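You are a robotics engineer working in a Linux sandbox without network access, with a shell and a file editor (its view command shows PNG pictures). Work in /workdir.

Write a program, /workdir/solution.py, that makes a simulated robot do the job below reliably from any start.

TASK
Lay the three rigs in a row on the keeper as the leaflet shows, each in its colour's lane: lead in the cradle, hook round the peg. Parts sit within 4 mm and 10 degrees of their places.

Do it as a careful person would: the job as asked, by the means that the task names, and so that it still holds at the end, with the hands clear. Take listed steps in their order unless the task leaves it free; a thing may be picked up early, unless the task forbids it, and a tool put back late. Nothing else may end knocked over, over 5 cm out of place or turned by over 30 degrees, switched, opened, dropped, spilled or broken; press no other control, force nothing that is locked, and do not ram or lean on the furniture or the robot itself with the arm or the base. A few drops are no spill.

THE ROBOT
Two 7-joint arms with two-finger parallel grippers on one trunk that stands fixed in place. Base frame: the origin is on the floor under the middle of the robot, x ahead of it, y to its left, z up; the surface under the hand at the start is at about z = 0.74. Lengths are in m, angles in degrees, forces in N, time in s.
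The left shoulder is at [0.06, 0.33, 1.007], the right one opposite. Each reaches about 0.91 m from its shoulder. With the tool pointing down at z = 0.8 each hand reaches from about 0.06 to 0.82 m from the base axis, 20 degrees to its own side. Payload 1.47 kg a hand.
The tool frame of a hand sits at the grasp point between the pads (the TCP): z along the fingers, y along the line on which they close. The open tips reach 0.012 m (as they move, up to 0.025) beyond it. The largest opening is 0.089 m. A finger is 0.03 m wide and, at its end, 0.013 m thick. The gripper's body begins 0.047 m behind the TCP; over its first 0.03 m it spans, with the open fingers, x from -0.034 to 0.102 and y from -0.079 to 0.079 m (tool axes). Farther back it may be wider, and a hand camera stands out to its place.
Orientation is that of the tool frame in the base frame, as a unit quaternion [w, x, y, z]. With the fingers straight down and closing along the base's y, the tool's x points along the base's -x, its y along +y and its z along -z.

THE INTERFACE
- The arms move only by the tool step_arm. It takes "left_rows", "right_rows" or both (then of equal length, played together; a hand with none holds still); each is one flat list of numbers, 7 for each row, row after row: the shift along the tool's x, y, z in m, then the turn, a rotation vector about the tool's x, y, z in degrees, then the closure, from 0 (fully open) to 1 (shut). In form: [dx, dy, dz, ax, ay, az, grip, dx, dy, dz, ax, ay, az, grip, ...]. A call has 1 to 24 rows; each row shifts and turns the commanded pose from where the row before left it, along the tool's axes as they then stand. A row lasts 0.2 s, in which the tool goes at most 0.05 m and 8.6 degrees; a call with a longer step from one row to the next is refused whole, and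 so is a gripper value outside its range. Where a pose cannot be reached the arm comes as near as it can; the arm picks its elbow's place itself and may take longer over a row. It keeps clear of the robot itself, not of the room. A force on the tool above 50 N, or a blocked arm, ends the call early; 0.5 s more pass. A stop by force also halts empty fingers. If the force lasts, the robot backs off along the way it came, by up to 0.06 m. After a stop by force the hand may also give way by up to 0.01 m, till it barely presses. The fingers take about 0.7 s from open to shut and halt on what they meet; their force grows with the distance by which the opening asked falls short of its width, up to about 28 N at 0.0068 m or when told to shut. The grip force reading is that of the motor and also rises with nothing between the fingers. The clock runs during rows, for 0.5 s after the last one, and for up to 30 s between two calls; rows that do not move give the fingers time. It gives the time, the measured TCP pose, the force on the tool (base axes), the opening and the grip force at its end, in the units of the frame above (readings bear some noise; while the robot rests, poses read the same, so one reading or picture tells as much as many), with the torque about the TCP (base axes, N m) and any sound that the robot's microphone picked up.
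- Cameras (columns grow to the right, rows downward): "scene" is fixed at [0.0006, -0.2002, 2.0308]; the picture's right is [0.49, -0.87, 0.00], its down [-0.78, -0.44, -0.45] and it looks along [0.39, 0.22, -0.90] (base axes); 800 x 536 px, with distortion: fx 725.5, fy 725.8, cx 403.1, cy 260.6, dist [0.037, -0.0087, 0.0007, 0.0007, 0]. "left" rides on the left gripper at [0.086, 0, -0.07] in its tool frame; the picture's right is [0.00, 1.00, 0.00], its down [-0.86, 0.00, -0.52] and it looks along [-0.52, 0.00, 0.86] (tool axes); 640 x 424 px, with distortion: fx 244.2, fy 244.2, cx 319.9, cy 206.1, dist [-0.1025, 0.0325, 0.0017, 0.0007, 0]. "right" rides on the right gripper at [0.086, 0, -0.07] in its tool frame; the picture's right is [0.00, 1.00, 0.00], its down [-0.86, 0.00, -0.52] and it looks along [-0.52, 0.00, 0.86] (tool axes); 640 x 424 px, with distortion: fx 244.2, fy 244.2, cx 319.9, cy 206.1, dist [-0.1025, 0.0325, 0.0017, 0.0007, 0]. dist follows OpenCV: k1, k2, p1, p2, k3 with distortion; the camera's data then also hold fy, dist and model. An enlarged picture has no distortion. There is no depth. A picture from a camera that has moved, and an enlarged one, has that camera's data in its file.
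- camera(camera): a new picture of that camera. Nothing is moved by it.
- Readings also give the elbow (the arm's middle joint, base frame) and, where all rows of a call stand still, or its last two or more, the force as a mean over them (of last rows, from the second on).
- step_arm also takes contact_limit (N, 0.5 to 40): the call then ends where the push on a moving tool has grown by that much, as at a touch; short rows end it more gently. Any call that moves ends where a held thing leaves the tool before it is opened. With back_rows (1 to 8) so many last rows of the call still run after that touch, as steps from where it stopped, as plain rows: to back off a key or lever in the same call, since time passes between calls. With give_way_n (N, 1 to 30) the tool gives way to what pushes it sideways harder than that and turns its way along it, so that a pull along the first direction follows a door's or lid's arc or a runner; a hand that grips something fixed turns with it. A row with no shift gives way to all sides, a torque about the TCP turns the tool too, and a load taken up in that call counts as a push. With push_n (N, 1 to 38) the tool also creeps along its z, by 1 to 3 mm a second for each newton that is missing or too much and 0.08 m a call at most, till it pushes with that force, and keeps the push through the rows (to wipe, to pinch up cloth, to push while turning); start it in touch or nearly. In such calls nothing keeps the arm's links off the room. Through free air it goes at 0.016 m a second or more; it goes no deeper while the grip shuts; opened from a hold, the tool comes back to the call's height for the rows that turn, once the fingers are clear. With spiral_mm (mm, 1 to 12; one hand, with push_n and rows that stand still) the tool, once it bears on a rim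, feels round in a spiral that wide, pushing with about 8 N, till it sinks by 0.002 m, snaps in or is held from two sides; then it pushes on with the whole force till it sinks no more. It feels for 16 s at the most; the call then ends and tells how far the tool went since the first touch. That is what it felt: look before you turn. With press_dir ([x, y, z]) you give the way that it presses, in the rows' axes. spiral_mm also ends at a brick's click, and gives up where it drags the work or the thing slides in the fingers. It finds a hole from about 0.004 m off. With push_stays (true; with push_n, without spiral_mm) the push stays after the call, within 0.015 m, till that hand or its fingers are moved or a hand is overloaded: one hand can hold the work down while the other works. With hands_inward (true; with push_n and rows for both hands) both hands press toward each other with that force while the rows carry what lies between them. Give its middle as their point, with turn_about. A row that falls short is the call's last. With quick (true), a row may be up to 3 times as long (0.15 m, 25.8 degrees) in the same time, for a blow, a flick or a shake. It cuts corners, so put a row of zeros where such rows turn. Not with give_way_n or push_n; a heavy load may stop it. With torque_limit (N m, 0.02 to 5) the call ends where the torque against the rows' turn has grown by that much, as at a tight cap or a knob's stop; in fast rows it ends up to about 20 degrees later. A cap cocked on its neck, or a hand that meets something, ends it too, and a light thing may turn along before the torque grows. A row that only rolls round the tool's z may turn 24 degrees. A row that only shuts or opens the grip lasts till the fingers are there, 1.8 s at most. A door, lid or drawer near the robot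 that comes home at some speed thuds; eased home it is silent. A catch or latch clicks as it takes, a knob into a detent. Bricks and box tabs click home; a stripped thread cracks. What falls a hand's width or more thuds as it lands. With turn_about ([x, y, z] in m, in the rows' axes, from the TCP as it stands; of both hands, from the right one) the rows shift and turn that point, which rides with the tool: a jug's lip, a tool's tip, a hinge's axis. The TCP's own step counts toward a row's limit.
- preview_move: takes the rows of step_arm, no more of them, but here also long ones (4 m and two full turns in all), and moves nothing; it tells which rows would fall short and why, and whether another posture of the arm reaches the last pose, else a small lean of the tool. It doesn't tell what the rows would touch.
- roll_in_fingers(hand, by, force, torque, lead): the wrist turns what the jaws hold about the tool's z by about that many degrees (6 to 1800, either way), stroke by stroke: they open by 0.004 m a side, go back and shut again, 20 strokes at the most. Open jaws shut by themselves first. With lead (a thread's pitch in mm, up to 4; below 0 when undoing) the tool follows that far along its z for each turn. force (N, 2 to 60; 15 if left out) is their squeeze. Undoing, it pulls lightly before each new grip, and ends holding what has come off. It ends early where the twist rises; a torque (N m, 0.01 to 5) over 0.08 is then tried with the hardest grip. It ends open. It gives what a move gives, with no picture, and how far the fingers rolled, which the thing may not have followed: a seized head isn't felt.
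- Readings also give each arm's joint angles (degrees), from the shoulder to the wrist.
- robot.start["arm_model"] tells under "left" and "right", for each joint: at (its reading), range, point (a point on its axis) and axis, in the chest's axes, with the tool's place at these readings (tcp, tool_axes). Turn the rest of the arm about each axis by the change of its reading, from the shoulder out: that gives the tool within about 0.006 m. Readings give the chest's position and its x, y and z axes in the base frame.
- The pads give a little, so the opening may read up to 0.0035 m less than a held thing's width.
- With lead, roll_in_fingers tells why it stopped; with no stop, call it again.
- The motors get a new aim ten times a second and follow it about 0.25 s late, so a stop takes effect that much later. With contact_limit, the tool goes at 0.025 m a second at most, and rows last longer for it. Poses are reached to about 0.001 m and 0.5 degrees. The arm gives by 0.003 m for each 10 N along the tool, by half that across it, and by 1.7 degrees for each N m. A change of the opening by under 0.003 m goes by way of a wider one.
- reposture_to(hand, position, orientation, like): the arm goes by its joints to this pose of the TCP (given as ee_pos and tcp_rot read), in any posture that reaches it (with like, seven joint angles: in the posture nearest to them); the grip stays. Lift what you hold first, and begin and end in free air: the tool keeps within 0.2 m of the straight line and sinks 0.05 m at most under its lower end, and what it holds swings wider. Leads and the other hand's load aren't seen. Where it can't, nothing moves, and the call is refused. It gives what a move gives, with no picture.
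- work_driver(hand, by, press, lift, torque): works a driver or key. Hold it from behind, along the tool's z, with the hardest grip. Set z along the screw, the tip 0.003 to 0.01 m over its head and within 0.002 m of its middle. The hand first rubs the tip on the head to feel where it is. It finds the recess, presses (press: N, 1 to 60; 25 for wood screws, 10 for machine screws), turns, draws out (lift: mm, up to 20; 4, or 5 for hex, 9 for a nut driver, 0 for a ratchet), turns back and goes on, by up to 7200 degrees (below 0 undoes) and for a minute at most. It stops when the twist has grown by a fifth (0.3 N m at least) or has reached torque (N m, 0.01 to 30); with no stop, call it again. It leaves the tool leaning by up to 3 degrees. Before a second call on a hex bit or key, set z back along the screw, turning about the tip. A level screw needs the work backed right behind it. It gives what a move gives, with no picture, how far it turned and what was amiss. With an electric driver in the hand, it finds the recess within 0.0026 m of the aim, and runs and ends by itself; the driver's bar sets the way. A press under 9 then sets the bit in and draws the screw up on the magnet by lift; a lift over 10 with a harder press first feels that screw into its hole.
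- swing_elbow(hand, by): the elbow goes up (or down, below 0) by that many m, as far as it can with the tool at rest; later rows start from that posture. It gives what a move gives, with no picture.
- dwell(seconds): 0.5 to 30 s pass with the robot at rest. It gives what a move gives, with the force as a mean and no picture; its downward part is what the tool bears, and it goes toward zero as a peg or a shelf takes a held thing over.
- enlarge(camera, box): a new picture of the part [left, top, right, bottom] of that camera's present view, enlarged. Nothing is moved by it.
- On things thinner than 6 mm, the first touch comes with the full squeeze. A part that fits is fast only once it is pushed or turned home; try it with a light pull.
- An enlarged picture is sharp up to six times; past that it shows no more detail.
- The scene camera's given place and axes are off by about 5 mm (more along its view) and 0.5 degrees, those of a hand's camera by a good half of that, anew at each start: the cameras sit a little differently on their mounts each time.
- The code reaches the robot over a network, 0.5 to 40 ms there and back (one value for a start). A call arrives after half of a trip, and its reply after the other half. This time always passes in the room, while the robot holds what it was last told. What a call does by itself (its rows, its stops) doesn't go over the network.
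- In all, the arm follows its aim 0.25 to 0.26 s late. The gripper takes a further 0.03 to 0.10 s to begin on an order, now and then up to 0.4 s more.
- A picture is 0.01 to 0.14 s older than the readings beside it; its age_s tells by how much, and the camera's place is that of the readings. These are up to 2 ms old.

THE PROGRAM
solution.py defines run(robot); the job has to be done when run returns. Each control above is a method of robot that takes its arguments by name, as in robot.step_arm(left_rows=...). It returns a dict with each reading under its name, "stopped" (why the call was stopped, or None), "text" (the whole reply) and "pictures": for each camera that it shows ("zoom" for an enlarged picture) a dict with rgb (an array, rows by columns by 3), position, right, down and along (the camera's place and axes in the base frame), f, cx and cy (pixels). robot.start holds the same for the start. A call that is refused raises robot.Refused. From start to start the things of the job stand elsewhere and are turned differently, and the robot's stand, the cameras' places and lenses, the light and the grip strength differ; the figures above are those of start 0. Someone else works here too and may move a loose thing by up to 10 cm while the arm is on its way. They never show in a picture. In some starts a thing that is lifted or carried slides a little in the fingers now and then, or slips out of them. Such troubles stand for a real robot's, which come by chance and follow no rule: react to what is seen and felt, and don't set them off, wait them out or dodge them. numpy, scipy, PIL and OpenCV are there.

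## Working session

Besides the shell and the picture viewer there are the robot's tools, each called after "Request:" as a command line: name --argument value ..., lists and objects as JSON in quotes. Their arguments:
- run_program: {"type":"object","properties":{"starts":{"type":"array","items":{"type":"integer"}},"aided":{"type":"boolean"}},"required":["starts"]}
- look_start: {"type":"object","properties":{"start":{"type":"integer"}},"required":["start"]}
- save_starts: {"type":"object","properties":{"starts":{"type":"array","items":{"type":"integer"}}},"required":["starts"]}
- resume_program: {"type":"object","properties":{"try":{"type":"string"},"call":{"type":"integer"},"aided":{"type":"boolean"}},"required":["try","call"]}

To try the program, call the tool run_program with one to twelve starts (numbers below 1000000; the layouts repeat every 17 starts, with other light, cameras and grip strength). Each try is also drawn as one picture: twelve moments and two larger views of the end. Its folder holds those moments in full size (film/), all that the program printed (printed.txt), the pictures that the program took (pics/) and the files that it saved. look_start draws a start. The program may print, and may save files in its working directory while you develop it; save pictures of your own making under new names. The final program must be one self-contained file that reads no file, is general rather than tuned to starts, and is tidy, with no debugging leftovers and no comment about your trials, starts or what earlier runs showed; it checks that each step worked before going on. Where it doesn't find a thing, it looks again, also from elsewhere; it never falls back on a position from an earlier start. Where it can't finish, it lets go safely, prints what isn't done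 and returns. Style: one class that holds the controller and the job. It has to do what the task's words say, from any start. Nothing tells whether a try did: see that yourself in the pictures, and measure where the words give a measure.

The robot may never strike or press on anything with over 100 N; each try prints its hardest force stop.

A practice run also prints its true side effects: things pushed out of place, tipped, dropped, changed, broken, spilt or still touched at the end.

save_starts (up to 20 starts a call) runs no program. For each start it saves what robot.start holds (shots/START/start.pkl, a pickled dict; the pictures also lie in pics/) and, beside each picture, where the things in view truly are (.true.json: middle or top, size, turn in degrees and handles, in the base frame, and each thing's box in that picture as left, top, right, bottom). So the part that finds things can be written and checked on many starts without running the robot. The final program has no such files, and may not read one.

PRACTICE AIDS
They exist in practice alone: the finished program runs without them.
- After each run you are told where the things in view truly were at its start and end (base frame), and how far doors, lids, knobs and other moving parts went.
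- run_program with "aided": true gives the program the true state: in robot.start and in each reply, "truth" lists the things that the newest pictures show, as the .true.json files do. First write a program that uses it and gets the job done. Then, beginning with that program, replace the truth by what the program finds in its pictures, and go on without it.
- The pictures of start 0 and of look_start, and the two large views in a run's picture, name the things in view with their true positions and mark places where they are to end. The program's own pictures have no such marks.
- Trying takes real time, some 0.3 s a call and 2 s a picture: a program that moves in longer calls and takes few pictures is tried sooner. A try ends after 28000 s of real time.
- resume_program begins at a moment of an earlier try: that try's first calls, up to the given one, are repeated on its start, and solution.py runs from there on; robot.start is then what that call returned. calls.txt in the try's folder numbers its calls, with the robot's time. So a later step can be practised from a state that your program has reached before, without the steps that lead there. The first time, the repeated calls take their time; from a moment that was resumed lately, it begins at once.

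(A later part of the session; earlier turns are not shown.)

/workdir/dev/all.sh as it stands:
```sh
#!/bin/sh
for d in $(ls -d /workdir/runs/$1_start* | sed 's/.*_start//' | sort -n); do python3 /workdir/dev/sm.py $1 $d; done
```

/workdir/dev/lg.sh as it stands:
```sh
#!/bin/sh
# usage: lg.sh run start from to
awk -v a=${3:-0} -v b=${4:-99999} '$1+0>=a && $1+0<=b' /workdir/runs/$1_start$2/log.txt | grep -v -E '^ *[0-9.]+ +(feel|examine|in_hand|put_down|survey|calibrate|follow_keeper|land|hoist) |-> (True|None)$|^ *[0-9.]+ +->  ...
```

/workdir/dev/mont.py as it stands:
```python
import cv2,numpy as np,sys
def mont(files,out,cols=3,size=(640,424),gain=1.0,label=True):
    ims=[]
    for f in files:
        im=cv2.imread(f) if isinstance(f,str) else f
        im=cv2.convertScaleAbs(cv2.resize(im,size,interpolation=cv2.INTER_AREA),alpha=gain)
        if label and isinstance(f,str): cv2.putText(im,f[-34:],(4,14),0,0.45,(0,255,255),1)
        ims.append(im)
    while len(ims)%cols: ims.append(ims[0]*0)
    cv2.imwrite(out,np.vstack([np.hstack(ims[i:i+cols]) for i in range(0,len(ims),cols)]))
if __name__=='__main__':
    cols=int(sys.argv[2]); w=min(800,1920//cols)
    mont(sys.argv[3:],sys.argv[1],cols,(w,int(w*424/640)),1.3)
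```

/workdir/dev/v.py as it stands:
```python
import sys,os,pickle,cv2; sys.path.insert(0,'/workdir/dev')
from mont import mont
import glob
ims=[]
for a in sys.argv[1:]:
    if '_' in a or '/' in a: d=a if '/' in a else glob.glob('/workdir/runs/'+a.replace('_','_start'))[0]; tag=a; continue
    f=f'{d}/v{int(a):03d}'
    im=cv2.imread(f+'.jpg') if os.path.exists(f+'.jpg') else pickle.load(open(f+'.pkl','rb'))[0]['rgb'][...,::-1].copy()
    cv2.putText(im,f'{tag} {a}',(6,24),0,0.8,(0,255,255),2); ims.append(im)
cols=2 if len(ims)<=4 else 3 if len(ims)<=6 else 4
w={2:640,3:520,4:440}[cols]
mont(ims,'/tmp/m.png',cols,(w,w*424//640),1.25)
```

View /tmp/m.png

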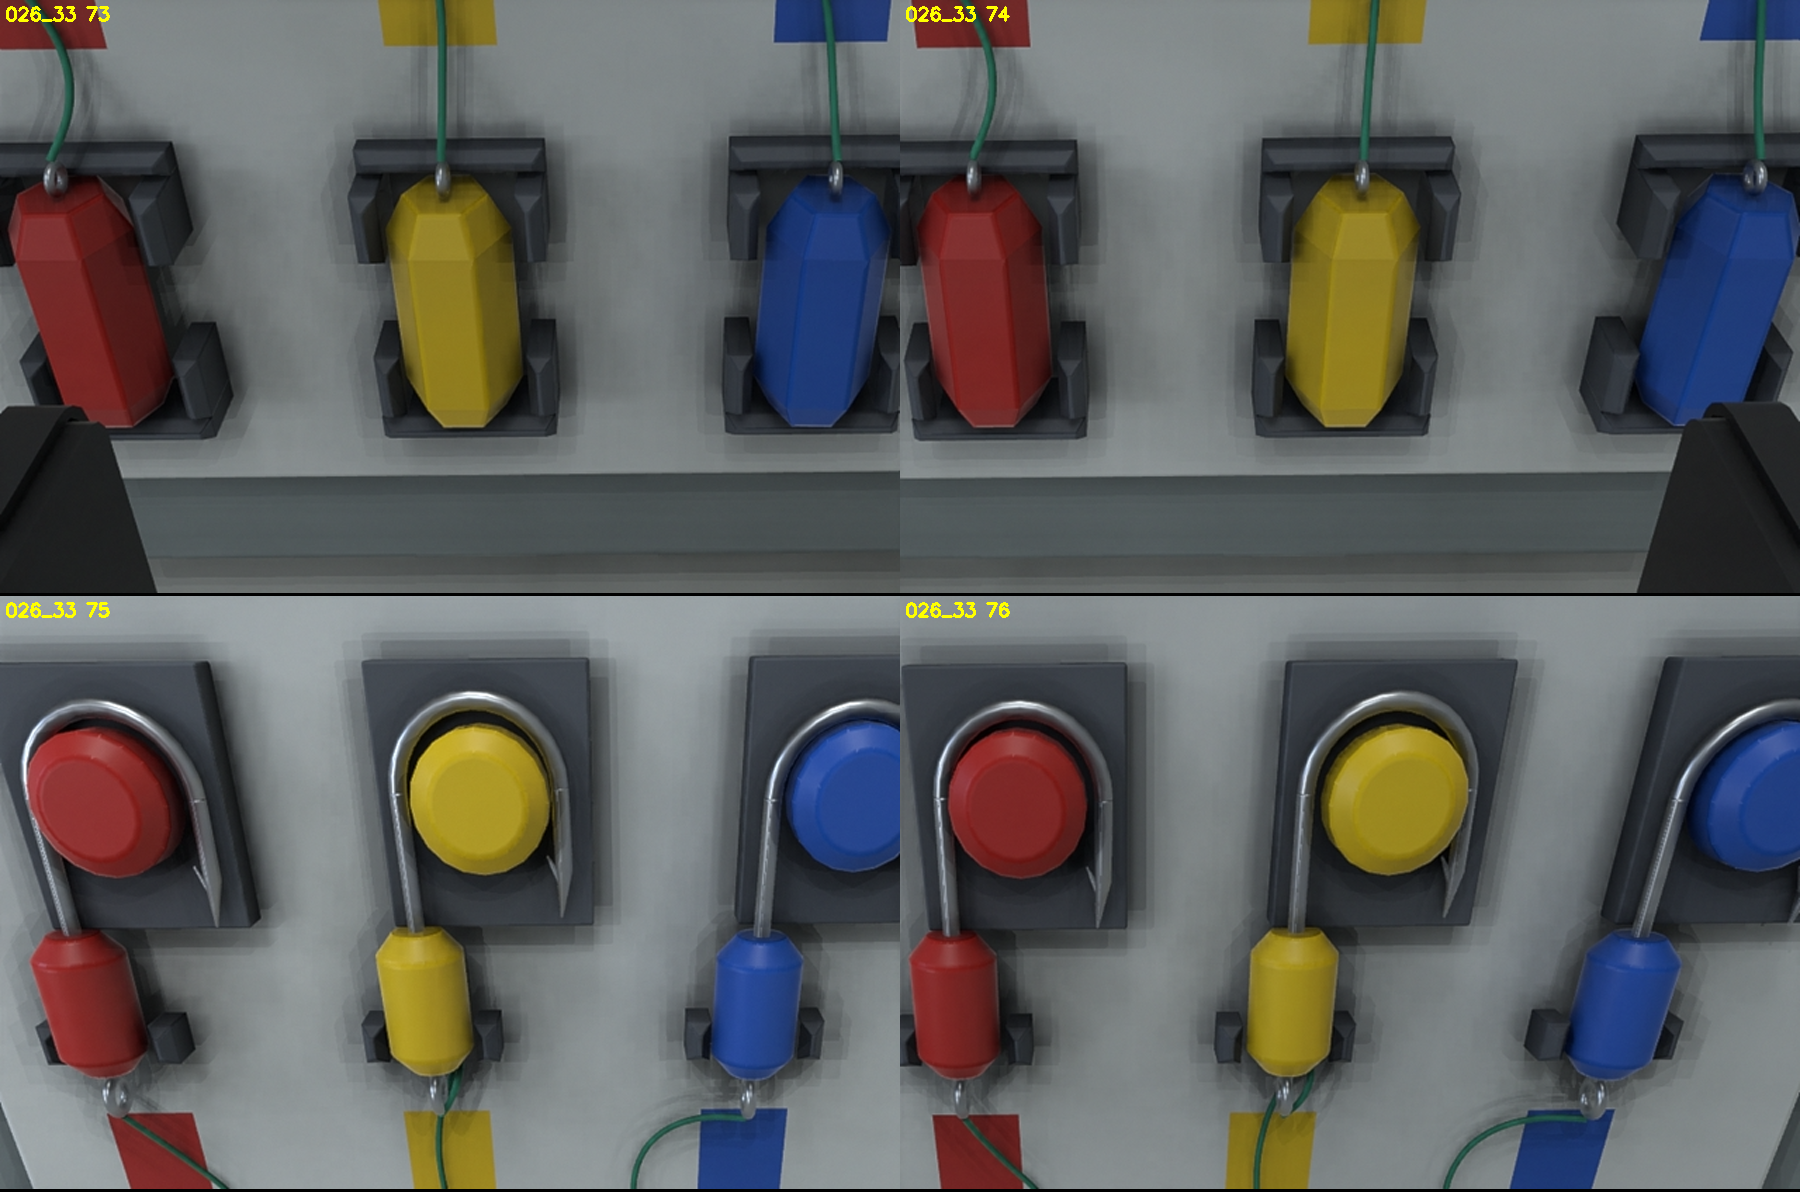

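Request:
run_program --starts '[30,32,29,42,37,35,34,38,39,40,26,27]' --aided true

```text
start 30: the program ran to its end; ended at 774 s after 559 calls; force stops 0; side effects: none; picture: runs/027_start30/film.png
truly, at the start (base frame, m): red beaded hook middle [0.61, 0.208, 0.756], turned -67.0 degrees; red lead weight middle [0.6, 0.086, 0.758], turned -127.0 degrees; yellow beaded hook middle [0.495, 0.135, 0.756], turned 17.0 degrees; yellow lead weight middle [0.415, -0.034, 0.757], turned 159.0 degrees; blue beaded hook middle [0.461, 0.17, 0.754], turned -57.0 degrees; blue lead weight middle [0.499, 0.068, 0.757], turned 8.0 degrees; rig keeper middle [0.51, -0.28, 0.753], turned -90.0 degrees; yellow rig braid middle [0.48, 0.049, 0.751]; blue rig braid middle [0.506, 0.091, 0.751]; rig parts board middle [0.509, 0.092, 0.747], turned -88.0 degrees; red rig braid middle [0.609, 0.104, 0.75]
truly, at the end (base frame, m): red beaded hook middle [0.458, -0.164, 0.759], turned -90.0 degrees; red lead weight middle [0.449, -0.397, 0.76], turned -91.0 degrees; yellow beaded hook middle [0.512, -0.164, 0.759], turned -91.0 degrees; yellow lead weight middle [0.503, -0.397, 0.76], turned -93.0 degrees; blue beaded hook middle [0.567, -0.164, 0.759], turned -91.0 degrees; blue lead weight middle [0.559, -0.396, 0.76], turned -90.0 degrees
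t 774.2 pics 93 {'red': ['hook', 'lead'], 'yellow': ['hook', 'lead'], 'blue': ['hook', 'lead']}

start 32: the program ran to its end; ended at 1703 s after 1282 calls; force stops 0; side effects: none; picture: runs/027_start32/film.png
truly, at the start (base frame, m): red beaded hook middle [0.676, 0.145, 0.745], turned -180.0 degrees; red lead weight middle [0.651, 0.019, 0.757], turned -20.0 degrees; yellow beaded hook middle [0.31, 0.218, 0.745], turned 73.0 degrees; yellow lead weight middle [0.345, 0.064, 0.749], turned -163.0 degrees; blue beaded hook middle [0.427, 0.276, 0.75], turned -58.0 degrees; blue lead weight middle [0.342, 0.144, 0.748], turned 92.0 degrees; blue rig braid middle [0.416, 0.162, 0.75]; rig keeper middle [0.46, -0.28, 0.753], turned -90.0 degrees; yellow rig braid middle [0.347, 0.149, 0.741]; rig parts board middle [0.505, 0.115, 0.747], turned -85.0 degrees; red rig braid middle [0.601, 0.088, 0.75]; rig leaflet middle [0.798, -0.191, 0.873], turned -91.0 degrees
truly, at the end (base frame, m): red beaded hook middle [0.407, -0.164, 0.759], turned -91.0 degrees; red lead weight middle [0.398, -0.397, 0.76], turned -90.0 degrees; yellow beaded hook middle [0.492, -0.346, 0.765], turned 106.0 degrees; yellow lead weight middle [0.464, -0.334, 0.775], turned 12.0 degrees; blue beaded hook middle [0.48, -0.302, 0.757], turned -55.0 degrees; blue lead weight middle [0.508, -0.397, 0.76], turned -88.0 degrees; rig parts board middle [0.506, 0.115, 0.747], turned -85.0 degrees; rig leaflet middle [0.798, -0.191, 0.873], turned -91.0 degrees; rig keeper middle [0.46, -0.28, 0.753], turned -90.0 degrees
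EXCEPTION
t 1702.7 pics 243 {'red': ['hook', 'lead'], 'yellow': [], 'blue': ['hook', 'lead']}

start 29: the program ran to its end; ended at 1014 s after 711 calls; force stops 0; side effects: none; picture: runs/027_start29/film.png
truly, at the start (base frame, m): red beaded hook middle [0.562, -0.046, 0.75], turned -146.0 degrees; red lead weight middle [0.418, -0.006, 0.757], turned -41.0 degrees; yellow beaded hook middle [0.377, 0.189, 0.754], turned 96.0 degrees; yellow lead weight middle [0.422, 0.039, 0.757], turned -164.0 degrees; blue beaded hook middle [0.36, 0.166, 0.754], turned -72.0 degrees; blue lead weight middle [0.355, 0.038, 0.757], turned 14.0 degrees; yellow rig braid middle [0.401, 0.132, 0.75]; rig parts board middle [0.425, 0.117, 0.747], turned -93.0 degrees; blue rig braid middle [0.342, 0.082, 0.754]; red rig braid middle [0.486, 0.005, 0.75]; rig keeper middle [0.41, -0.28, 0.753], turned -90.0 degrees
truly, at the end (base frame, m): red beaded hook middle [0.357, -0.164, 0.759], turned -91.0 degrees; red lead weight middle [0.348, -0.398, 0.76], turned -90.0 degrees; yellow beaded hook middle [0.413, -0.165, 0.76], turned -90.0 degrees; yellow lead weight middle [0.403, -0.397, 0.76], turned -91.0 degrees; blue beaded hook middle [0.468, -0.165, 0.76], turned -89.0 degrees; blue lead weight middle [0.459, -0.397, 0.76], turned -90.0 degrees
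t 1014.2 pics 107 {'red': ['hook', 'lead'], 'yellow': ['hook', 'lead'], 'blue': ['hook', 'lead']}

start 42: the program ran to its end; ended at 974 s after 697 calls; force stops 0; side effects: none; picture: runs/027_start42/film.png
truly, at the start (base frame, m): red beaded hook middle [0.467, 0.138, 0.754], turned 157.0 degrees; red lead weight middle [0.547, 0.087, 0.757], turned -61.0 degrees; yellow beaded hook middle [0.632, 0.215, 0.745], turned 125.0 degrees; yellow lead weight middle [0.479, 0.2, 0.757], turned -168.0 degrees; blue beaded hook middle [0.385, 0.203, 0.754], turned 77.0 degrees; blue lead weight middle [0.449, 0.069, 0.757], turned 4.0 degrees; rig parts board middle [0.47, 0.101, 0.747], turned -83.0 degrees; red rig braid middle [0.501, 0.112, 0.75]; blue rig braid middle [0.423, 0.15, 0.75]; rig keeper middle [0.46, -0.28, 0.753], turned -90.0 degrees; yellow rig braid middle [0.565, 0.216, 0.748]; rig leaflet middle [0.842, -0.146, 0.873], turned -96.0 degrees
truly, at the end (base frame, m): red beaded hook middle [0.407, -0.164, 0.759], turned -90.0 degrees; red lead weight middle [0.397, -0.396, 0.76], turned -90.0 degrees; yellow beaded hook middle [0.462, -0.164, 0.759], turned -91.0 degrees; yellow lead weight middle [0.453, -0.397, 0.76], turned -91.0 degrees; blue beaded hook middle [0.518, -0.164, 0.759], turned -89.0 degrees; blue lead weight middle [0.509, -0.397, 0.76], turned -90.0 degrees
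t 974.2 pics 116 {'red': ['hook', 'lead'], 'yellow': ['hook', 'lead'], 'blue': ['hook', 'lead']}

start 37: the program ran to its end; ended at 1703 s after 1150 calls; force stops 0; side effects: none; picture: runs/027_start37/film.png
truly, at the start (base frame, m): red beaded hook middle [0.622, 0.248, 0.753], turned -145.0 degrees; red lead weight middle [0.668, 0.096, 0.748], turned -60.0 degrees; yellow beaded hook middle [0.328, 0.077, 0.745], turned -132.0 degrees; yellow lead weight middle [0.467, 0.038, 0.757], turned 24.0 degrees; blue beaded hook middle [0.392, 0.073, 0.754], turned -169.0 degrees; blue lead weight middle [0.407, 0.037, 0.758], turned 93.0 degrees; blue rig braid middle [0.421, 0.071, 0.751]; yellow rig braid middle [0.375, 0.064, 0.748]; rig keeper middle [0.46, -0.28, 0.753], turned -90.0 degrees; rig parts board middle [0.506, 0.083, 0.747], turned -95.0 degrees; red rig braid middle [0.628, 0.176, 0.75]; rig leaflet middle [0.834, -0.081, 0.873], turned -96.0 degrees
truly, at the end (base frame, m): red beaded hook middle [0.407, -0.164, 0.759], turned -90.0 degrees; red lead weight middle [0.398, -0.397, 0.76], turned -91.0 degrees; yellow beaded hook middle [0.617, -0.27, 0.745], turned -109.0 degrees; yellow lead weight middle [0.54, -0.302, 0.76], turned -129.0 degrees; blue beaded hook middle [0.517, -0.165, 0.759], turned -91.0 degrees; blue lead weight middle [0.508, -0.397, 0.76], turned -93.0 degrees; blue rig braid middle [0.534, -0.288, 0.759]; rig keeper middle [0.46, -0.28, 0.753], turned -90.0 degrees; red rig braid middle [0.396, -0.28, 0.754]; yellow rig braid middle [0.582, -0.291, 0.749]
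EXCEPTION
t 1703.1 pics 160 {'red': ['hook', 'lead'], 'yellow': ['hook'], 'blue': ['hook', 'lead']}

start 35: the program ran to its end; ended at 1238 s after 876 calls; force stops 0; side effects: none; picture: runs/027_start35/film.png
truly, at the start (base frame, m): red beaded hook middle [0.483, 0.247, 0.745], turned 8.0 degrees; red lead weight middle [0.713, 0.177, 0.748], turned -44.0 degrees; yellow beaded hook middle [0.352, 0.096, 0.755], turned -16.0 degrees; yellow lead weight middle [0.558, 0.215, 0.749], turned 16.0 degrees; blue beaded hook middle [0.5, -0.087, 0.754], turned 24.0 degrees; blue lead weight middle [0.362, -0.012, 0.748], turned -128.0 degrees; rig keeper middle [0.51, -0.33, 0.753], turned -90.0 degrees; yellow rig braid middle [0.46, 0.15, 0.749]; blue rig braid middle [0.461, -0.032, 0.75]; rig parts board middle [0.52, 0.025, 0.747], turned -90.0 degrees; red rig braid middle [0.608, 0.217, 0.742]; rig leaflet middle [0.796, -0.262, 0.873], turned -85.0 degrees
truly, at the end (base frame, m): red beaded hook middle [0.457, -0.214, 0.759], turned -88.0 degrees; red lead weight middle [0.448, -0.448, 0.76], turned -91.0 degrees; yellow beaded hook middle [0.512, -0.214, 0.759], turned -91.0 degrees; yellow lead weight middle [0.504, -0.447, 0.76], turned -90.0 degrees; blue beaded hook middle [0.567, -0.214, 0.759], turned -91.0 degrees; blue lead weight middle [0.558, -0.446, 0.76], turned -92.0 degrees
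t 1238.3 pics 130 {'red': ['hook', 'lead'], 'yellow': ['hook', 'lead'], 'blue': ['hook', 'lead']}

start 34: the program ran to its end; ended at 791 s after 562 calls; force stops 0; side effects: none; picture: runs/027_start34/film.png
truly, at the start (base frame, m): red beaded hook middle [0.518, 0.141, 0.754], turned 152.0 degrees; red lead weight middle [0.601, 0.083, 0.757], turned 146.0 degrees; yellow beaded hook middle [0.383, 0.306, 0.745], turned 51.0 degrees; yellow lead weight middle [0.532, 0.302, 0.748], turned 0.0 degrees; blue beaded hook middle [0.408, 0.132, 0.754], turned 141.0 degrees; blue lead weight middle [0.456, 0.037, 0.757], turned 64.0 degrees; yellow rig braid middle [0.471, 0.315, 0.741]; blue rig braid middle [0.45, 0.097, 0.75]; red rig braid middle [0.557, 0.109, 0.75]; rig parts board middle [0.52, 0.075, 0.747], turned -90.0 degrees; rig keeper middle [0.51, -0.28, 0.753], turned -90.0 degrees
truly, at the end (base frame, m): red beaded hook middle [0.457, -0.165, 0.759], turned -90.0 degrees; red lead weight middle [0.448, -0.398, 0.76], turned -90.0 degrees; yellow beaded hook middle [0.512, -0.164, 0.759], turned -91.0 degrees; yellow lead weight middle [0.504, -0.396, 0.76], turned -90.0 degrees; blue beaded hook middle [0.568, -0.164, 0.759], turned -89.0 degrees; blue lead weight middle [0.559, -0.396, 0.76], turned -90.0 degrees
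t 791.2 pics 92 {'red': ['hook', 'lead'], 'yellow': ['hook', 'lead'], 'blue': ['hook', 'lead']}

start 38: the program ran to its end; ended at 1078 s after 771 calls; force stops 0; side effects: none; picture: runs/027_start38/film.png
truly, at the start (base frame, m): red beaded hook middle [0.52, 0.117, 0.749], turned -33.0 degrees; red lead weight middle [0.555, -0.035, 0.748], turned 16.0 degrees; yellow beaded hook middle [0.214, 0.14, 0.749], turned 173.0 degrees; yellow lead weight middle [0.349, 0.251, 0.748], turned -8.0 degrees; blue beaded hook middle [0.303, 0.163, 0.754], turned -91.0 degrees; blue lead weight middle [0.354, 0.071, 0.758], turned -131.0 degrees; blue rig braid middle [0.352, 0.099, 0.75]; rig parts board middle [0.37, 0.075, 0.747], turned -90.0 degrees; red rig braid middle [0.505, 0.031, 0.749]; rig keeper middle [0.36, -0.28, 0.753], turned -90.0 degrees; yellow rig braid middle [0.255, 0.203, 0.747]; rig leaflet middle [0.735, -0.094, 0.873], turned -95.0 degrees
truly, at the end (base frame, m): red beaded hook middle [0.307, -0.164, 0.759], turned -90.0 degrees; red lead weight middle [0.299, -0.398, 0.76], turned -90.0 degrees; yellow beaded hook middle [0.363, -0.164, 0.759], turned -90.0 degrees; yellow lead weight middle [0.353, -0.397, 0.76], turned -90.0 degrees; blue beaded hook middle [0.417, -0.164, 0.759], turned -89.0 degrees; blue lead weight middle [0.409, -0.397, 0.76], turned -90.0 degrees
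t 1078.2 pics 113 {'red': ['hook', 'lead'], 'yellow': ['hook', 'lead'], 'blue': ['hook', 'lead']}

start 39: the program ran to its end; ended at 801 s after 590 calls; force stops 0; side effects: none; picture: runs/027_start39/film.png
truly, at the start (base frame, m): red beaded hook middle [0.378, 0.147, 0.754], turned 139.0 degrees; red lead weight middle [0.451, 0.034, 0.757], turned 177.0 degrees; yellow beaded hook middle [0.349, 0.243, 0.745], turned 1.0 degrees; yellow lead weight middle [0.526, 0.133, 0.748], turned -119.0 degrees; blue beaded hook middle [0.287, 0.153, 0.754], turned 73.0 degrees; blue lead weight middle [0.354, 0.017, 0.758], turned 129.0 degrees; rig parts board middle [0.339, 0.065, 0.747], turned -89.0 degrees; blue rig braid middle [0.334, 0.088, 0.75]; red rig braid middle [0.409, 0.095, 0.75]; yellow rig braid middle [0.466, 0.207, 0.743]; rig keeper middle [0.36, -0.33, 0.753], turned -90.0 degrees; rig leaflet middle [0.722, -0.116, 0.873], turned -98.0 degrees
truly, at the end (base frame, m): red beaded hook middle [0.308, -0.214, 0.759], turned -89.0 degrees; red lead weight middle [0.298, -0.447, 0.76], turned -92.0 degrees; yellow beaded hook middle [0.362, -0.214, 0.759], turned -91.0 degrees; yellow lead weight middle [0.353, -0.447, 0.76], turned -92.0 degrees; blue beaded hook middle [0.418, -0.214, 0.759], turned -90.0 degrees; blue lead weight middle [0.409, -0.447, 0.76], turned -90.0 degrees
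t 801.0 pics 95 {'red': ['hook', 'lead'], 'yellow': ['hook', 'lead'], 'blue': ['hook', 'lead']}

start 40: the program ran to its end; ended at 852 s after 635 calls; force stops 0; side effects: none; picture: runs/027_start40/film.png
truly, at the start (base frame, m): red beaded hook middle [0.604, 0.01, 0.745], turned 145.0 degrees; red lead weight middle [0.559, 0.136, 0.748], turned 29.0 degrees; yellow beaded hook middle [0.269, 0.207, 0.756], turned -86.0 degrees; yellow lead weight middle [0.285, 0.093, 0.758], turned 11.0 degrees; blue beaded hook middle [0.385, 0.104, 0.754], turned 151.0 degrees; blue lead weight middle [0.306, 0.041, 0.757], turned -64.0 degrees; rig keeper middle [0.36, -0.28, 0.753], turned -90.0 degrees; blue rig braid middle [0.36, 0.078, 0.75]; rig parts board middle [0.357, 0.096, 0.747], turned -93.0 degrees; rig leaflet middle [0.747, -0.111, 0.873], turned -95.0 degrees; yellow rig braid middle [0.273, 0.109, 0.75]; red rig braid middle [0.564, 0.074, 0.742]
truly, at the end (base frame, m): red beaded hook middle [0.308, -0.164, 0.759], turned -91.0 degrees; red lead weight middle [0.298, -0.397, 0.76], turned -91.0 degrees; yellow beaded hook middle [0.363, -0.164, 0.759], turned -91.0 degrees; yellow lead weight middle [0.353, -0.397, 0.76], turned -90.0 degrees; blue beaded hook middle [0.417, -0.164, 0.759], turned -91.0 degrees; blue lead weight middle [0.408, -0.396, 0.76], turned -90.0 degrees
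t 852.3 pics 106 {'red': ['hook', 'lead'], 'yellow': ['hook', 'lead'], 'blue': ['hook', 'lead']}

start 26: the program ran to its end; ended at 809 s after 581 calls; force stops 0; side effects: none; picture: runs/027_start26/film.png
truly, at the start (base frame, m): red beaded hook middle [0.527, 0.146, 0.754], turned 140.0 degrees; red lead weight middle [0.601, 0.033, 0.757], turned 166.0 degrees; yellow beaded hook middle [0.413, 0.154, 0.745], turned -108.0 degrees; yellow lead weight middle [0.395, 0.012, 0.748], turned 139.0 degrees; blue beaded hook middle [0.57, 0.263, 0.745], turned -77.0 degrees; blue lead weight middle [0.607, 0.132, 0.757], turned 180.0 degrees; yellow rig braid middle [0.423, 0.062, 0.745]; rig parts board middle [0.579, 0.045, 0.747], turned -94.0 degrees; rig keeper middle [0.51, -0.33, 0.753], turned -90.0 degrees; red rig braid middle [0.558, 0.092, 0.75]; blue rig braid middle [0.574, 0.149, 0.75]
truly, at the end (base frame, m): red beaded hook middle [0.457, -0.214, 0.759], turned -92.0 degrees; red lead weight middle [0.447, -0.448, 0.76], turned -90.0 degrees; yellow beaded hook middle [0.512, -0.214, 0.759], turned -92.0 degrees; yellow lead weight middle [0.503, -0.447, 0.76], turned -89.0 degrees; blue beaded hook middle [0.567, -0.214, 0.759], turned -91.0 degrees; blue lead weight middle [0.559, -0.447, 0.76], turned -90.0 degrees
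t 809.3 pics 93 {'red': ['hook', 'lead'], 'yellow': ['hook', 'lead'], 'blue': ['hook', 'lead']}

start 27: the program ran to its end; ended at 1079 s after 763 calls; force stops 0; side effects: none; picture: runs/027_start27/film.png
truly, at the start (base frame, m): red beaded hook middle [0.416, 0.01, 0.745], turned -45.0 degrees; red lead weight middle [0.616, -0.017, 0.757], turned -86.0 degrees; yellow beaded hook middle [0.347, 0.192, 0.745], turned 122.0 degrees; yellow lead weight middle [0.39, 0.063, 0.748], turned 22.0 degrees; blue beaded hook middle [0.656, 0.255, 0.75], turned 121.0 degrees; blue lead weight middle [0.486, 0.271, 0.748], turned -139.0 degrees; rig keeper middle [0.51, -0.28, 0.753], turned -90.0 degrees; blue rig braid middle [0.562, 0.299, 0.742]; rig leaflet middle [0.902, -0.198, 0.873], turned -93.0 degrees; red rig braid middle [0.522, -0.027, 0.75]; yellow rig braid middle [0.333, 0.135, 0.732]; rig parts board middle [0.561, 0.082, 0.747], turned -82.0 degrees
truly, at the end (base frame, m): red beaded hook middle [0.457, -0.164, 0.759], turned -91.0 degrees; red lead weight middle [0.448, -0.398, 0.76], turned -89.0 degrees; yellow beaded hook middle [0.513, -0.165, 0.759], turned -90.0 degrees; yellow lead weight middle [0.503, -0.397, 0.76], turned -91.0 degrees; blue beaded hook middle [0.568, -0.164, 0.759], turned -90.0 degrees; blue lead weight middle [0.558, -0.397, 0.76], turned -93.0 degrees
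t 1079.1 pics 118 {'red': ['hook', 'lead'], 'yellow': ['hook', 'lead'], 'blue': ['hook', 'lead']}
```

```bash
cd /workdir; dev/all.sh 027 | sed -E 's/ ok\[[^]]*\]( ok\[[^]]*\]){5} END/ ..END/; s/ok\[[^]]*\]/ok/g'
```

```text
26: cal-right |26 survey:r |39 fetch:rh |100 lead:r ring0/t180 ok |143 hook:r ok ok |193 survey:y |208 fetch:yh |266 lead:y ring0/t180 ok |306 hook:y ok ok |364 survey:b |378 fetch:bh cal-left SIDE(v53) shift |422 fetch:bh aside LEFT |472 fetch:bh MISS(v57) |505 fetch:bh |561 lead:b ring-60/t60 shift |596 fetch:bh |649 lead:b ring0/t0 ok |690 hook:b ok ok ..END 804
27: cal-right |26 survey:r |39 fetch:rh drag MISS(v11) |66 fetch:rh drag MISS(v13) |90 fetch:rl |145 fetch:rh |215 lead:r ring0/t0 ok |260 hook:r SIDE(v28) |298 hook:r ok ok |347 survey:y |362 fetch:yh SIDE(v40) shift |394 fetch:yh SIDE(v42) shift |431 fetch:yl |481 lead:y ring0/t3 ok |519 hook:y |553 hook:y roll_over |569 hook:y ok ok |621 survey:b |635 fetch:bh cal-left drag MISS(v70) |676 fetch:bh drag MISS(v72) |695 fetch:bl aside LEFT |748 fetch:bh |816 lead:b ring0/t180 BAD(v90)[90 t170] |872 nudge:bl ok |889 hook:b roll_over |911 hook:b roll_over |931 hook:b |967 hook:b ok ok ..END 1072
29: cal-right |28 survey:r |42 fetch:rh |102 lead:r ring0/t0 ok |146 hook:r ok ok |202 survey:y ON:29yes |217 fetch:bh SIDE(v31) shift |246 fetch:bh aside |294 survey:y |301 fetch:yh |367 lead:y ring60/t120 shift |403 fetch:yh SIDE(v44) shift |436 fetch:yh |499 lead:y ring60/t120 shift |538 fetch:yh |590 lead:y ring0/t180 ok |634 hook:y ok ok |695 survey:b |708 fetch:bh |762 lead:b ring-60/t119 shift |797 fetch:bh |850 lead:b ring0/t180 ok |894 hook:b ok ok ..END 1009
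30: cal-right |24 survey:r |37 fetch:rh cal-left aside LEFT |104 fetch:rh |169 lead:r ring0/t0 ok |214 hook:r ok ok |262 survey:y |277 fetch:yh |338 lead:y ring-60/t60 shift |370 fetch:yh |426 lead:y ring0/t0 ok |467 hook:y ok ok |518 survey:b |534 fetch:bh |591 lead:b EXAM-NONE(v62) |600 survey:b |609 lead:b ring0/t180 ok |658 hook:b ok ok ..END 766
32: cal-right |25 survey:r |38 fetch:rh cal-left aside LEFT |115 fetch:rh |215 lead:r shift SLIP |241 survey:r |250 lead:r drag MISS(v22) |275 lead:r shift SLIP |295 survey:r |304 lead:r ring60/t120 shift |339 fetch:rh |398 lead:r ring0/t180 ok |441 hook:r ok ok |490 survey:y |506 fetch:yh SLIP HOIST-FAIL abandon |531 survey:y |540 fetch:yh SIDE(v56) shift |572 fetch:yl |624 lead:y SLIP shift |646 survey:y |656 lead:y ring0/t3 SLIP shift |688 survey:y |696 lead:y ring0/t0 ok |733 hook:y drag MISS(v78) |765 hook:y |795 hook:y ok BAD(v90)[92 t0] |861 fetch:yl |927 lead:y ring0/t3 ok |974 hook:y EXAM-NONE(v108) |991 survey:y |1002 hook:y ok BAD(v115)[90 t0] |1082 survey:y EXAM-NONE(v115) EXAM-NONE(v115) EXAM-NONE(v115) ONLY(hook) |1145 survey:y EXAM-NONE(v115) EXAM-NONE(v115) EXAM-NONE(v115) ONLY(hook) |1208 survey:y EXAM-NONE(v156) EXAM-NONE(v156) EXAM-NONE(v156) ONLY(hook) |1285 survey:b |1303 lead:b ring0/t180 ok |1355 hook:b BAD(v185)[91 t9] |1425 nudge:bh BAD(v194)[91 t5] |1454 nudge:bh ok ok ok BAD(v201)[88 t0] BAD(v218)[-95 t166] ok ok |1570 survey:y |1589 fetch:yh SLIP HOIST-FAIL abandon |1619 survey:y |1634 fetch:yh SLIP HOIST-FAIL abandon |1671 survey:y if self.state['clock'] > CAP: raise TimeoutError TimeoutError END 1703
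34: cal-right |26 survey:r |38 fetch:rh |99 lead:r ring60/t60 shift |136 fetch:rh |194 lead:r ring0/t0 ok |236 hook:r ok ok |286 survey:y |301 fetch:yh |364 lead:y ring60/t120 shift |401 fetch:yh |460 lead:y ring0/t180 ok |502 hook:y ok ok |559 survey:b |573 fetch:bh |632 lead:b ring0/t180 ok |673 hook:b ok ok ..END 786
35: cal-right |25 survey:r |38 fetch:rh |97 lead:r ring0/t1 ok |141 hook:r ok ok |192 survey:y |206 fetch:yh drag MISS(v31) |232 fetch:yh SIDE(v33) shift |259 fetch:yl cal-left drag MISS(v37) |304 fetch:yl aside LEFT |351 fetch:yh |420 lead:y ring-60/t120 shift |455 fetch:yh drag MISS(v48) |483 fetch:yh drag MISS(v50) |507 fetch:yl |562 lead:y ring-60/t120 shift |592 fetch:yh EXAM-NONE(v59) |601 survey:y |611 fetch:yh drag MISS(v63) |641 fetch:yl |699 lead:y ring-60/t121 shift |729 fetch:yh EXAM-NONE(v72) |738 survey:y |748 fetch:yh drag MISS(v76) |773 fetch:yl |825 lead:y ring-60/t120 shift |854 fetch:yh |908 lead:y ok |945 hook:y ok ok |1003 survey:b |1018 fetch:bh |1077 lead:b ring0/t0 ok |1120 hook:b ok ok ..END 1231
37: cal-right |25 survey:r |39 fetch:rh cal-left drag MISS(v13) |79 fetch:rh MISS(v15) |97 fetch:rl drag MISS(v17) |122 fetch:rl aside LEFT |173 fetch:rh drag MISS(v21) |208 fetch:rh |269 lead:r ring60/t120 shift |303 fetch:rh |360 lead:r ring0/t180 ok |404 hook:r drag MISS(v40) |427 hook:r ok ok |481 survey:y ON:50yes |496 fetch:bh aside |551 survey:y |558 fetch:yh |615 lead:y ring60/t60 shift |649 fetch:yh |718 lead:y drag MISS(v66) |748 lead:y ring0/t0 ok |786 hook:y ok ok |847 survey:b |868 fetch:bh |925 lead:b drag MISS(v90) |953 lead:b ring60/t60 shift |986 fetch:bh |1054 lead:b drag MISS(v99) |1085 lead:b ring-60/t131 shift |1114 fetch:bh EXAM-NONE(v105) |1124 survey:b |1150 fetch:bh SIDE(v113) shift |1184 fetch:bl |1244 lead:b ring-60/t120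 shift |1273 fetch:bh drag MISS(v122) |1302 fetch:bh SIDE(v124) shift |1329 fetch:bl |1384 lead:b ring-60/t120 shift |1415 fetch:bh |1472 lead:b drag MISS(v136) |1499 lead:b ok |1533 hook:b roll_over |1557 hook:b roll_over |1579 hook:b roll_over |1601 hook:b roll_over |1624 hook:b ok ok ok ok if self.state['clock'] > CAP: raise TimeoutError TimeoutError END 1703
38: cal-right |27 survey:r |40 fetch:rh SIDE(v11) shift |71 fetch:rh SIDE(v13) shift |100 fetch:rl |154 fetch:rh |215 lead:r ring0/t0 ok |258 hook:r drag MISS(v28) |286 hook:r roll_over |302 hook:r drag MISS(v32) |329 hook:r drag MISS(v34) |352 hook:r drag MISS(v36) |375 hook:r |412 hook:r STOP:the arm was blocked (f roll_over |432 hook:r ok ok |483 survey:y |498 fetch:yh |564 lead:y ring-60/t120 shift |599 fetch:yh |654 lead:y ring0/t180 ok |696 hook:y ok ok |751 survey:b |765 fetch:bh |822 lead:b ring-60/t120 shift |857 fetch:bh |912 lead:b ring0/t180 ok |955 hook:b ok ok ..END 1070
39: cal-right |27 survey:r |40 fetch:rh |103 lead:r ring0/t180 ok |147 hook:r ok ok |194 survey:y |210 fetch:yh SIDE(v31) shift |240 fetch:yh SIDE(v33) shift |266 fetch:yl |324 lead:y ring0/t3 ok |360 hook:y |394 hook:y roll_over |410 hook:y roll_over |431 hook:y ok ok |481 survey:b |494 fetch:bh |558 lead:b ring-60/t120 shift |590 fetch:bh |645 lead:b ring0/t180 ok |684 hook:b ok ok ..END 795
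40: cal-right |26 survey:r |40 fetch:rh |106 lead:r EXAM-NONE(v11) |114 survey:r |123 lead:r ring0/t180 ok |169 hook:r roll_over |187 hook:r |224 hook:r ok ok |291 survey:y |307 fetch:yh |371 lead:y ring60/t60 shift |408 fetch:yh |462 lead:y ring0/t0 BAD(v62)[90 t11] |520 nudge:yl ok |533 hook:y ok ok |589 survey:b |604 fetch:bh SIDE(v77) shift |634 fetch:bh |690 lead:b ring0/t0 ok |733 hook:b ok ok ..END 847
42: cal-right |26 survey:r |40 fetch:rh |104 lead:r ring0/t0 BAD(v25)[91 t20] |161 nudge:rl BAD(v34)[90 t19] |190 nudge:rl ok |204 hook:r ok ok |263 survey:y |278 fetch:yh cal-left SIDE(v51) shift |324 fetch:yh aside LEFT |386 fetch:yh |450 lead:y ring-60/t60 shift |483 fetch:yh |537 lead:y ring0/t0 ok |580 hook:y ok ok |638 survey:b |653 fetch:bh |719 lead:b ring60/t60 shift |754 fetch:bh |810 lead:b ring0/t0 ok |851 hook:b ok ok ..END 970
```

```bash
cd /workdir; W=190 dev/lg.sh 027 37 20 30; W=190 dev/lg.sh 027 37 715 790; W=190 dev/lg.sh 027 37 925 960; W=190 dev/lg.sh 027 37 404 430
```

```text
25 keeper 6 [.4524 -.2791 .7519 -0.1 0.0 0.0] [ 1.9 -0.9 -0.4] [-0.32 0.1 0.27] 0.10 [0.46, -0.28, .753]
717 seat_lead yellow
729 fit [65, 66] yellow lead [.6140 -.3221 .7485 103.8 3.2 2.0] m0.16 w1.00 TRUE [ .614 -.321 .749] 104 t4
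729 pick right yellow lead [.6140 -.3221 .7485 103.8 3.2 2.0] .003
733 fol touch [.6156 -.3230 .7558 103.9 1.5 1.7] off [ 1.7 -0.8 10.3] F [0.0, 0.3, 0.8] w .0267 J3 -9.3 cr .027
738 drag right lead [.6140 -.3221 .7485 103.8 3.2 2.0] [-.9189 .3946 0. ]
738 rub right lead [.6140 -.3221 .7485 103.8 3.2 2.0] [-.0276 .0118 0. ] 103.82215710826402
742 fol touch [.6212 -.3233 .7566 103.8 -0.2 -0.1] off [0.3 1.8 4.1] F [0.4, 0.3, 1.2] w .0003 J3 -7.5 cr .034
747 -> None None
747 -> False
747 seat_lead yellow
752 fit [67, 68] yellow lead [.5951 -.3152 .7481 283.3 -0.3 0.9] m0.12 w1.00 TRUE [ .595 -.314 .748] 103 t0
752 pick right yellow lead [.5951 -.3152 .7481 103.3 0.3 -0.9] .003
759 -> [.0001 .0000 .0024 0.0 0.0 0.2] None
762 fit [69] yellow lead [.5947 -.3138 .7888 103.6 -2.1 -3.5] m0.19 w1.00 TRUE [ .595 -.313 .789] 104 t0
763 RING 70 0 TRUE [ .595 -.313 .789] 104 t0
771 set_in yellow lead [.0001 .0000 .0024 0.0 0.0 0.2]
773 fit [71] yellow lead [.4519 -.3962 .7852 89.9 -3.4 3.6] m0.18 w1.00 TRUE [ .452 -.396 .784] 90 t1
777 fol touch [.4530 -.3996 .7638 90.1 0.0 0.0] off [-0. -0.4 0.9] F [-0.4, -0.1, -0.7] w .0181 J3 -12.4 cr .059
781 check yellow lead
786 fit [72, 73] yellow lead [.4522 -.3987 .7607 269.0 0.0 -1.8] m0.13 w1.00 TRUE [ .453 -.398 0.76 ] 89 t0
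786 seat_hook yellow
787 fol None [.4226 -.3609 .8833 90.1 0.0 0.0] off [-1.6 1. -0.7] F [0.1, -0.6, 0.2] w .0884 J3 -9.1 cr .063
925 seat_lead blue
935 fit [89, 90] blue lead [.6083 -.3556 .7478 92.9 1.0 0.2] m0.11 w1.00 TRUE [ .609 -.354 .748] 93 t0
935 pick right blue lead [.6083 -.3556 .7478 92.9 1.0 0.2] .003
939 fol touch [.6081 -.3559 .7534 92.8 0.6 0.4] off [-0.2 -0.2 8.6] F [-0.4, -0.1, -0.1] w .0269 J3 -8.0 cr .044
944 drag right lead [.6083 -.3556 .7478 92.9 1.0 0.2] [ .9974 -.0723 -0. ]
944 rub right lead [.6083 -.3556 .7478 92.9 1.0 0.2] [ .0299 -.0022 -0. ] 92.94231062988526
948 fol touch [.6018 -.3538 .7552 92.9 -0.0 0.2] off [1. 1.3 3.4] F [0.2, -0.7, 0.3] w 0.0 J3 -7.0 cr .046
953 -> None None
953 -> False
953 seat_lead blue
409 fit [39, 40] red hook [.4703 -.2504 .7658 70.2 6.3 -35.3] minf w0.37 TRUE [ .4979 -.2224 .757 ] 6 t14
409 fit [39, 40] red hook [.4971 -.2242 .7493 11.3 -6.3 14.3] m0.66 w0.77 TRUE [ .4979 -.2224 .757 ] 6 t14
409 fit [39, 40] red hook [.4970 -.2241 .7495 11.7 -6.4 14.1] m0.62 w0.75 TRUE [ .4979 -.2224 .757 ] 6 t14
409 pick right red hook [.4971 -.2242 .7493 11.3 -6.3 14.3] .002
417 fol touch [.4978 -.2252 .7554 11.4 -3.1 6.9] off [ 0.7 -1.3 8.1] F [-0.6, 0.6, 1.1] w .0229 J3 17.7 cr .050
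422 fol None [.4952 -.2322 .7966 11.4 -3.1 6.9] off [-1.2 -1.3 -3.4] F [-0.5, -0.2, 0.0] w .0229 J3 18.3 cr .048
422 drag right hook [.4971 -.2242 .7493 11.3 -6.3 14.3] [.0697 .9976 0. ]
422 rub right hook [.4971 -.2242 .7493 11.3 -6.3 14.3] [.0021 .0299 0. ] 11.25542778609623
425 fol touch [.4973 -.2316 .7649 11.3 0.0 -0.1] off [ 0.8 -0. 12.6] F [-0.4, -0.1, 1.1] w 0.0 J3 15.1 cr .043
427 -> None None
427 -> False
427 seat_hook red
```

```bash
cd /workdir; W=190 dev/lg.sh 027 32 815 861; python3 dev/v.py 027_32 85 86 89 90 114 115
```

```text
824 set_in yellow hook [.0004 .0000 .0019 0.0 -2.3 8.6]
826 fit [83] yellow hook [.4544 -.1677 .7795 93.1 3.3 -13.7] m0.36 w0.97 TRUE [ .4546 -.1672 .781 ] 90 t24
830 fol touch [.4510 -.1863 .7678 87.1 11.6 7.7] off [-0.2 -0.3 7.2] F [0.5, 0.1, 0.6] w .0138 J3 17.3 cr .013
833 check yellow hook
838 fit [84, 85] yellow hook [.4535 -.1769 .7593 89.8 -2.1 -5.7] m0.22 w0.95 TRUE [ .4538 -.1762 .759 ] 90 t0
838 check yellow lead
846 fol None [.4227 -.3693 .8190 89.6 -0.2 0.0] off [-0. 0.5 -0.6] F [0.4, 0.2, -0.3] w .0881 J3 -16.4 cr .065
847 follow_keeper
848 keeper 88 [.4530 -.2801 .7516 -0.2 0.0 0.0] [-1.9 1.6 -2. ] [-0.1 -0.03 -0. ] 0.23 [0.46, -0.28, .753]
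848 -> .
850 fol None [.4073 -.3862 .8201 90.2 -0.2 -0.0] off [-0.4 -1.5 0.5] F [-1.3, 0.1, 0.4] w .0881 J3 -17.9 cr .068
853 fit [89, 90] yellow lead [.4542 -.3650 .7448 129.2 -76.9 -7.3] m0.61 w1.00 TRUE [ .452 -.345 0.76 ] 92 t0
853 follow_keeper
855 keeper 91 [.4532 -.2805 .7516 -0.1 0.0 0.0] [-1.9 1.6 -2. ] [-0.1 -0.03 -0. ] 0.21 [0.46, -0.28, .753]
855 -> .
860 follow_keeper
861 keeper 94 [.4529 -.2800 .7516 -0.2 0.0 0.0] [-1.9 1.6 -2. ] [-0.1 -0.03 -0. ] 0.22 [0.46, -0.28, .753]
861 -> .
861 -> False
861 -> False
861 fetch yellow lead
```

View /tmp/m.png

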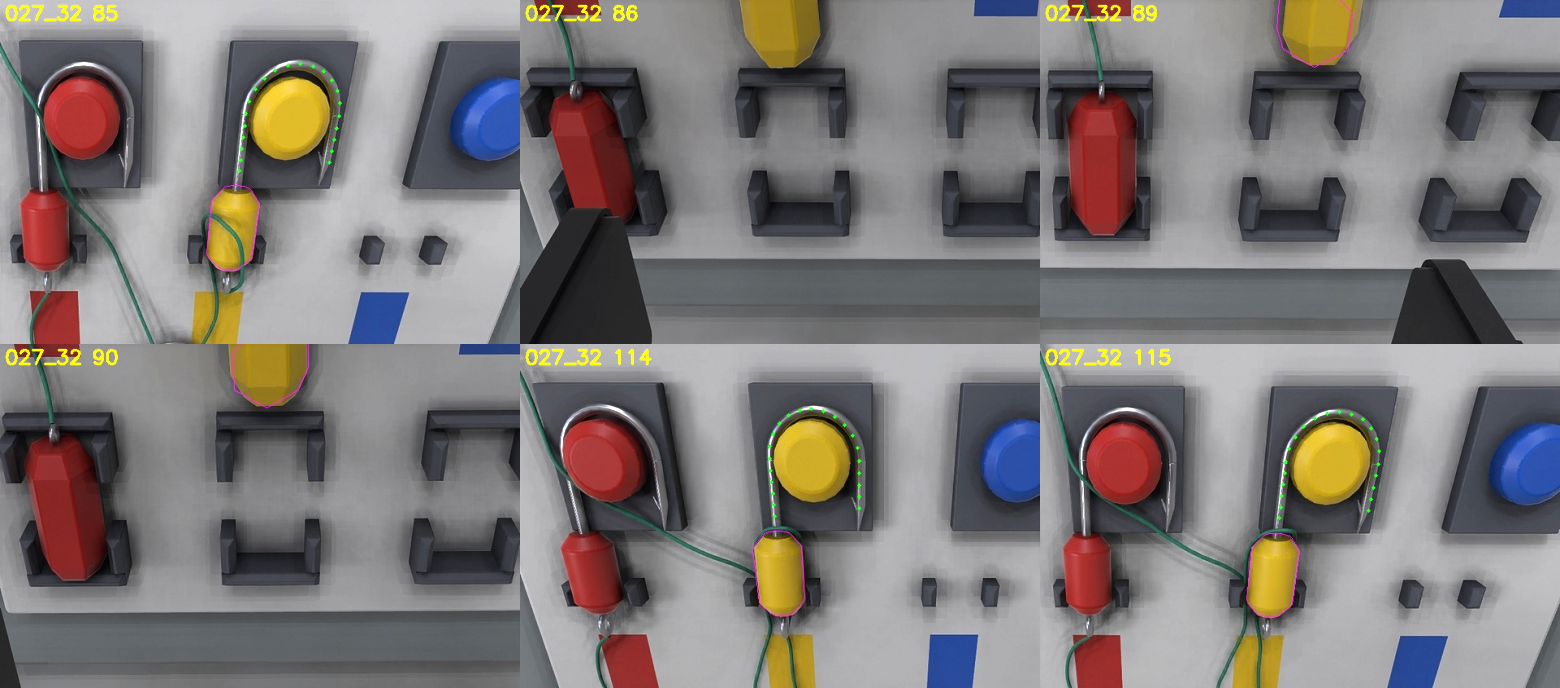

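```bash
cd /workdir; head -c 1500 runs/027_start37/calls.txt; echo; awk '{print}' runs/027_start37/calls.txt | grep -n -E "9(3[5-9]|4[0-4])\.[0-9] s" | cut -c1-330; python3 dev/v.py 027_37 65 66 89 90 98 99
```

```text
1 3.1 s reposture_to
2 5.3 s reposture_to
3 6.2 s step_arm
4 6.3 s enlarge
5 7.9 s step_arm
6 8.8 s step_arm
7 8.9 s enlarge
8 10.7 s step_arm
9 11.6 s step_arm
10 11.7 s enlarge
11 12.8 s step_arm
12 15.4 s reposture_to
13 16.4 s step_arm
14 16.4 s enlarge
15 19.0 s reposture_to
16 20.2 s step_arm
17 21.1 s step_arm
18 21.2 s enlarge
19 22.4 s step_arm
20 24.2 s step_arm
21 25.1 s step_arm
22 25.2 s enlarge
23 31.0 s reposture_to
24 32.0 s step_arm
25 32.0 s enlarge
26 33.8 s step_arm
27 34.8 s step_arm
28 34.8 s enlarge
29 37.7 s step_arm
30 38.6 s step_arm
31 38.7 s enlarge
32 42.6 s reposture_to
33 43.7 s reposture_to
34 44.9 s reposture_to
35 46.0 s reposture_to
36 50.7 s reposture_to
37 51.6 s step_arm
38 51.7 s enlarge
39 53.2 s reposture_to
40 54.2 s step_arm
41 54.2 s enlarge
42 57.1 s reposture_to
43 58.5 s step_arm
44 59.5 s step_arm
45 59.5 s enlarge
46 60.9 s step_arm
47 61.8 s step_arm
48 61.8 s enlarge
49 63.8 s step_arm
50 65.3 s step_arm
51 66.1 s step_arm
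52 67.2 s step_arm
53 68.0 s step_arm
54 68.7 s step_arm
55 70.3 s step_arm
56 71.8 s step_arm
57 74.3 s step_arm
58 77.6 s step_arm
59 79.2 s step_arm
60 80.5 s step_arm
61 81.5 s step_arm
62 81.5 s enlarge
63 82.9 s step_arm
64 83.8 s step_arm
65 83.9 s enlarge
66 88.0 s reposture_to
67 89.6 s step_arm
68 91.9 s step_arm
69 92.9 s step_arm
70 93.8 s step_arm
71 94.8 s step_arm
72 95.5 s step_arm
73 97.1 s step_arm
74 98.6 s step_arm
75 100.3 s reposture_to
76 101.7 s step_arm
77 102.6 s step_arm
78 102.7 
627:627 935.2 s step_arm
628:628 935.2 s enlarge
629:629 937.2 s step_arm
630:630 939.2 s step_arm
631:631 939.9 s step_arm
632:632 941.1 s step_arm
633:633 941.8 s step_arm
634:634 942.6 s step_arm
635:635 944.1 s step_arm
```

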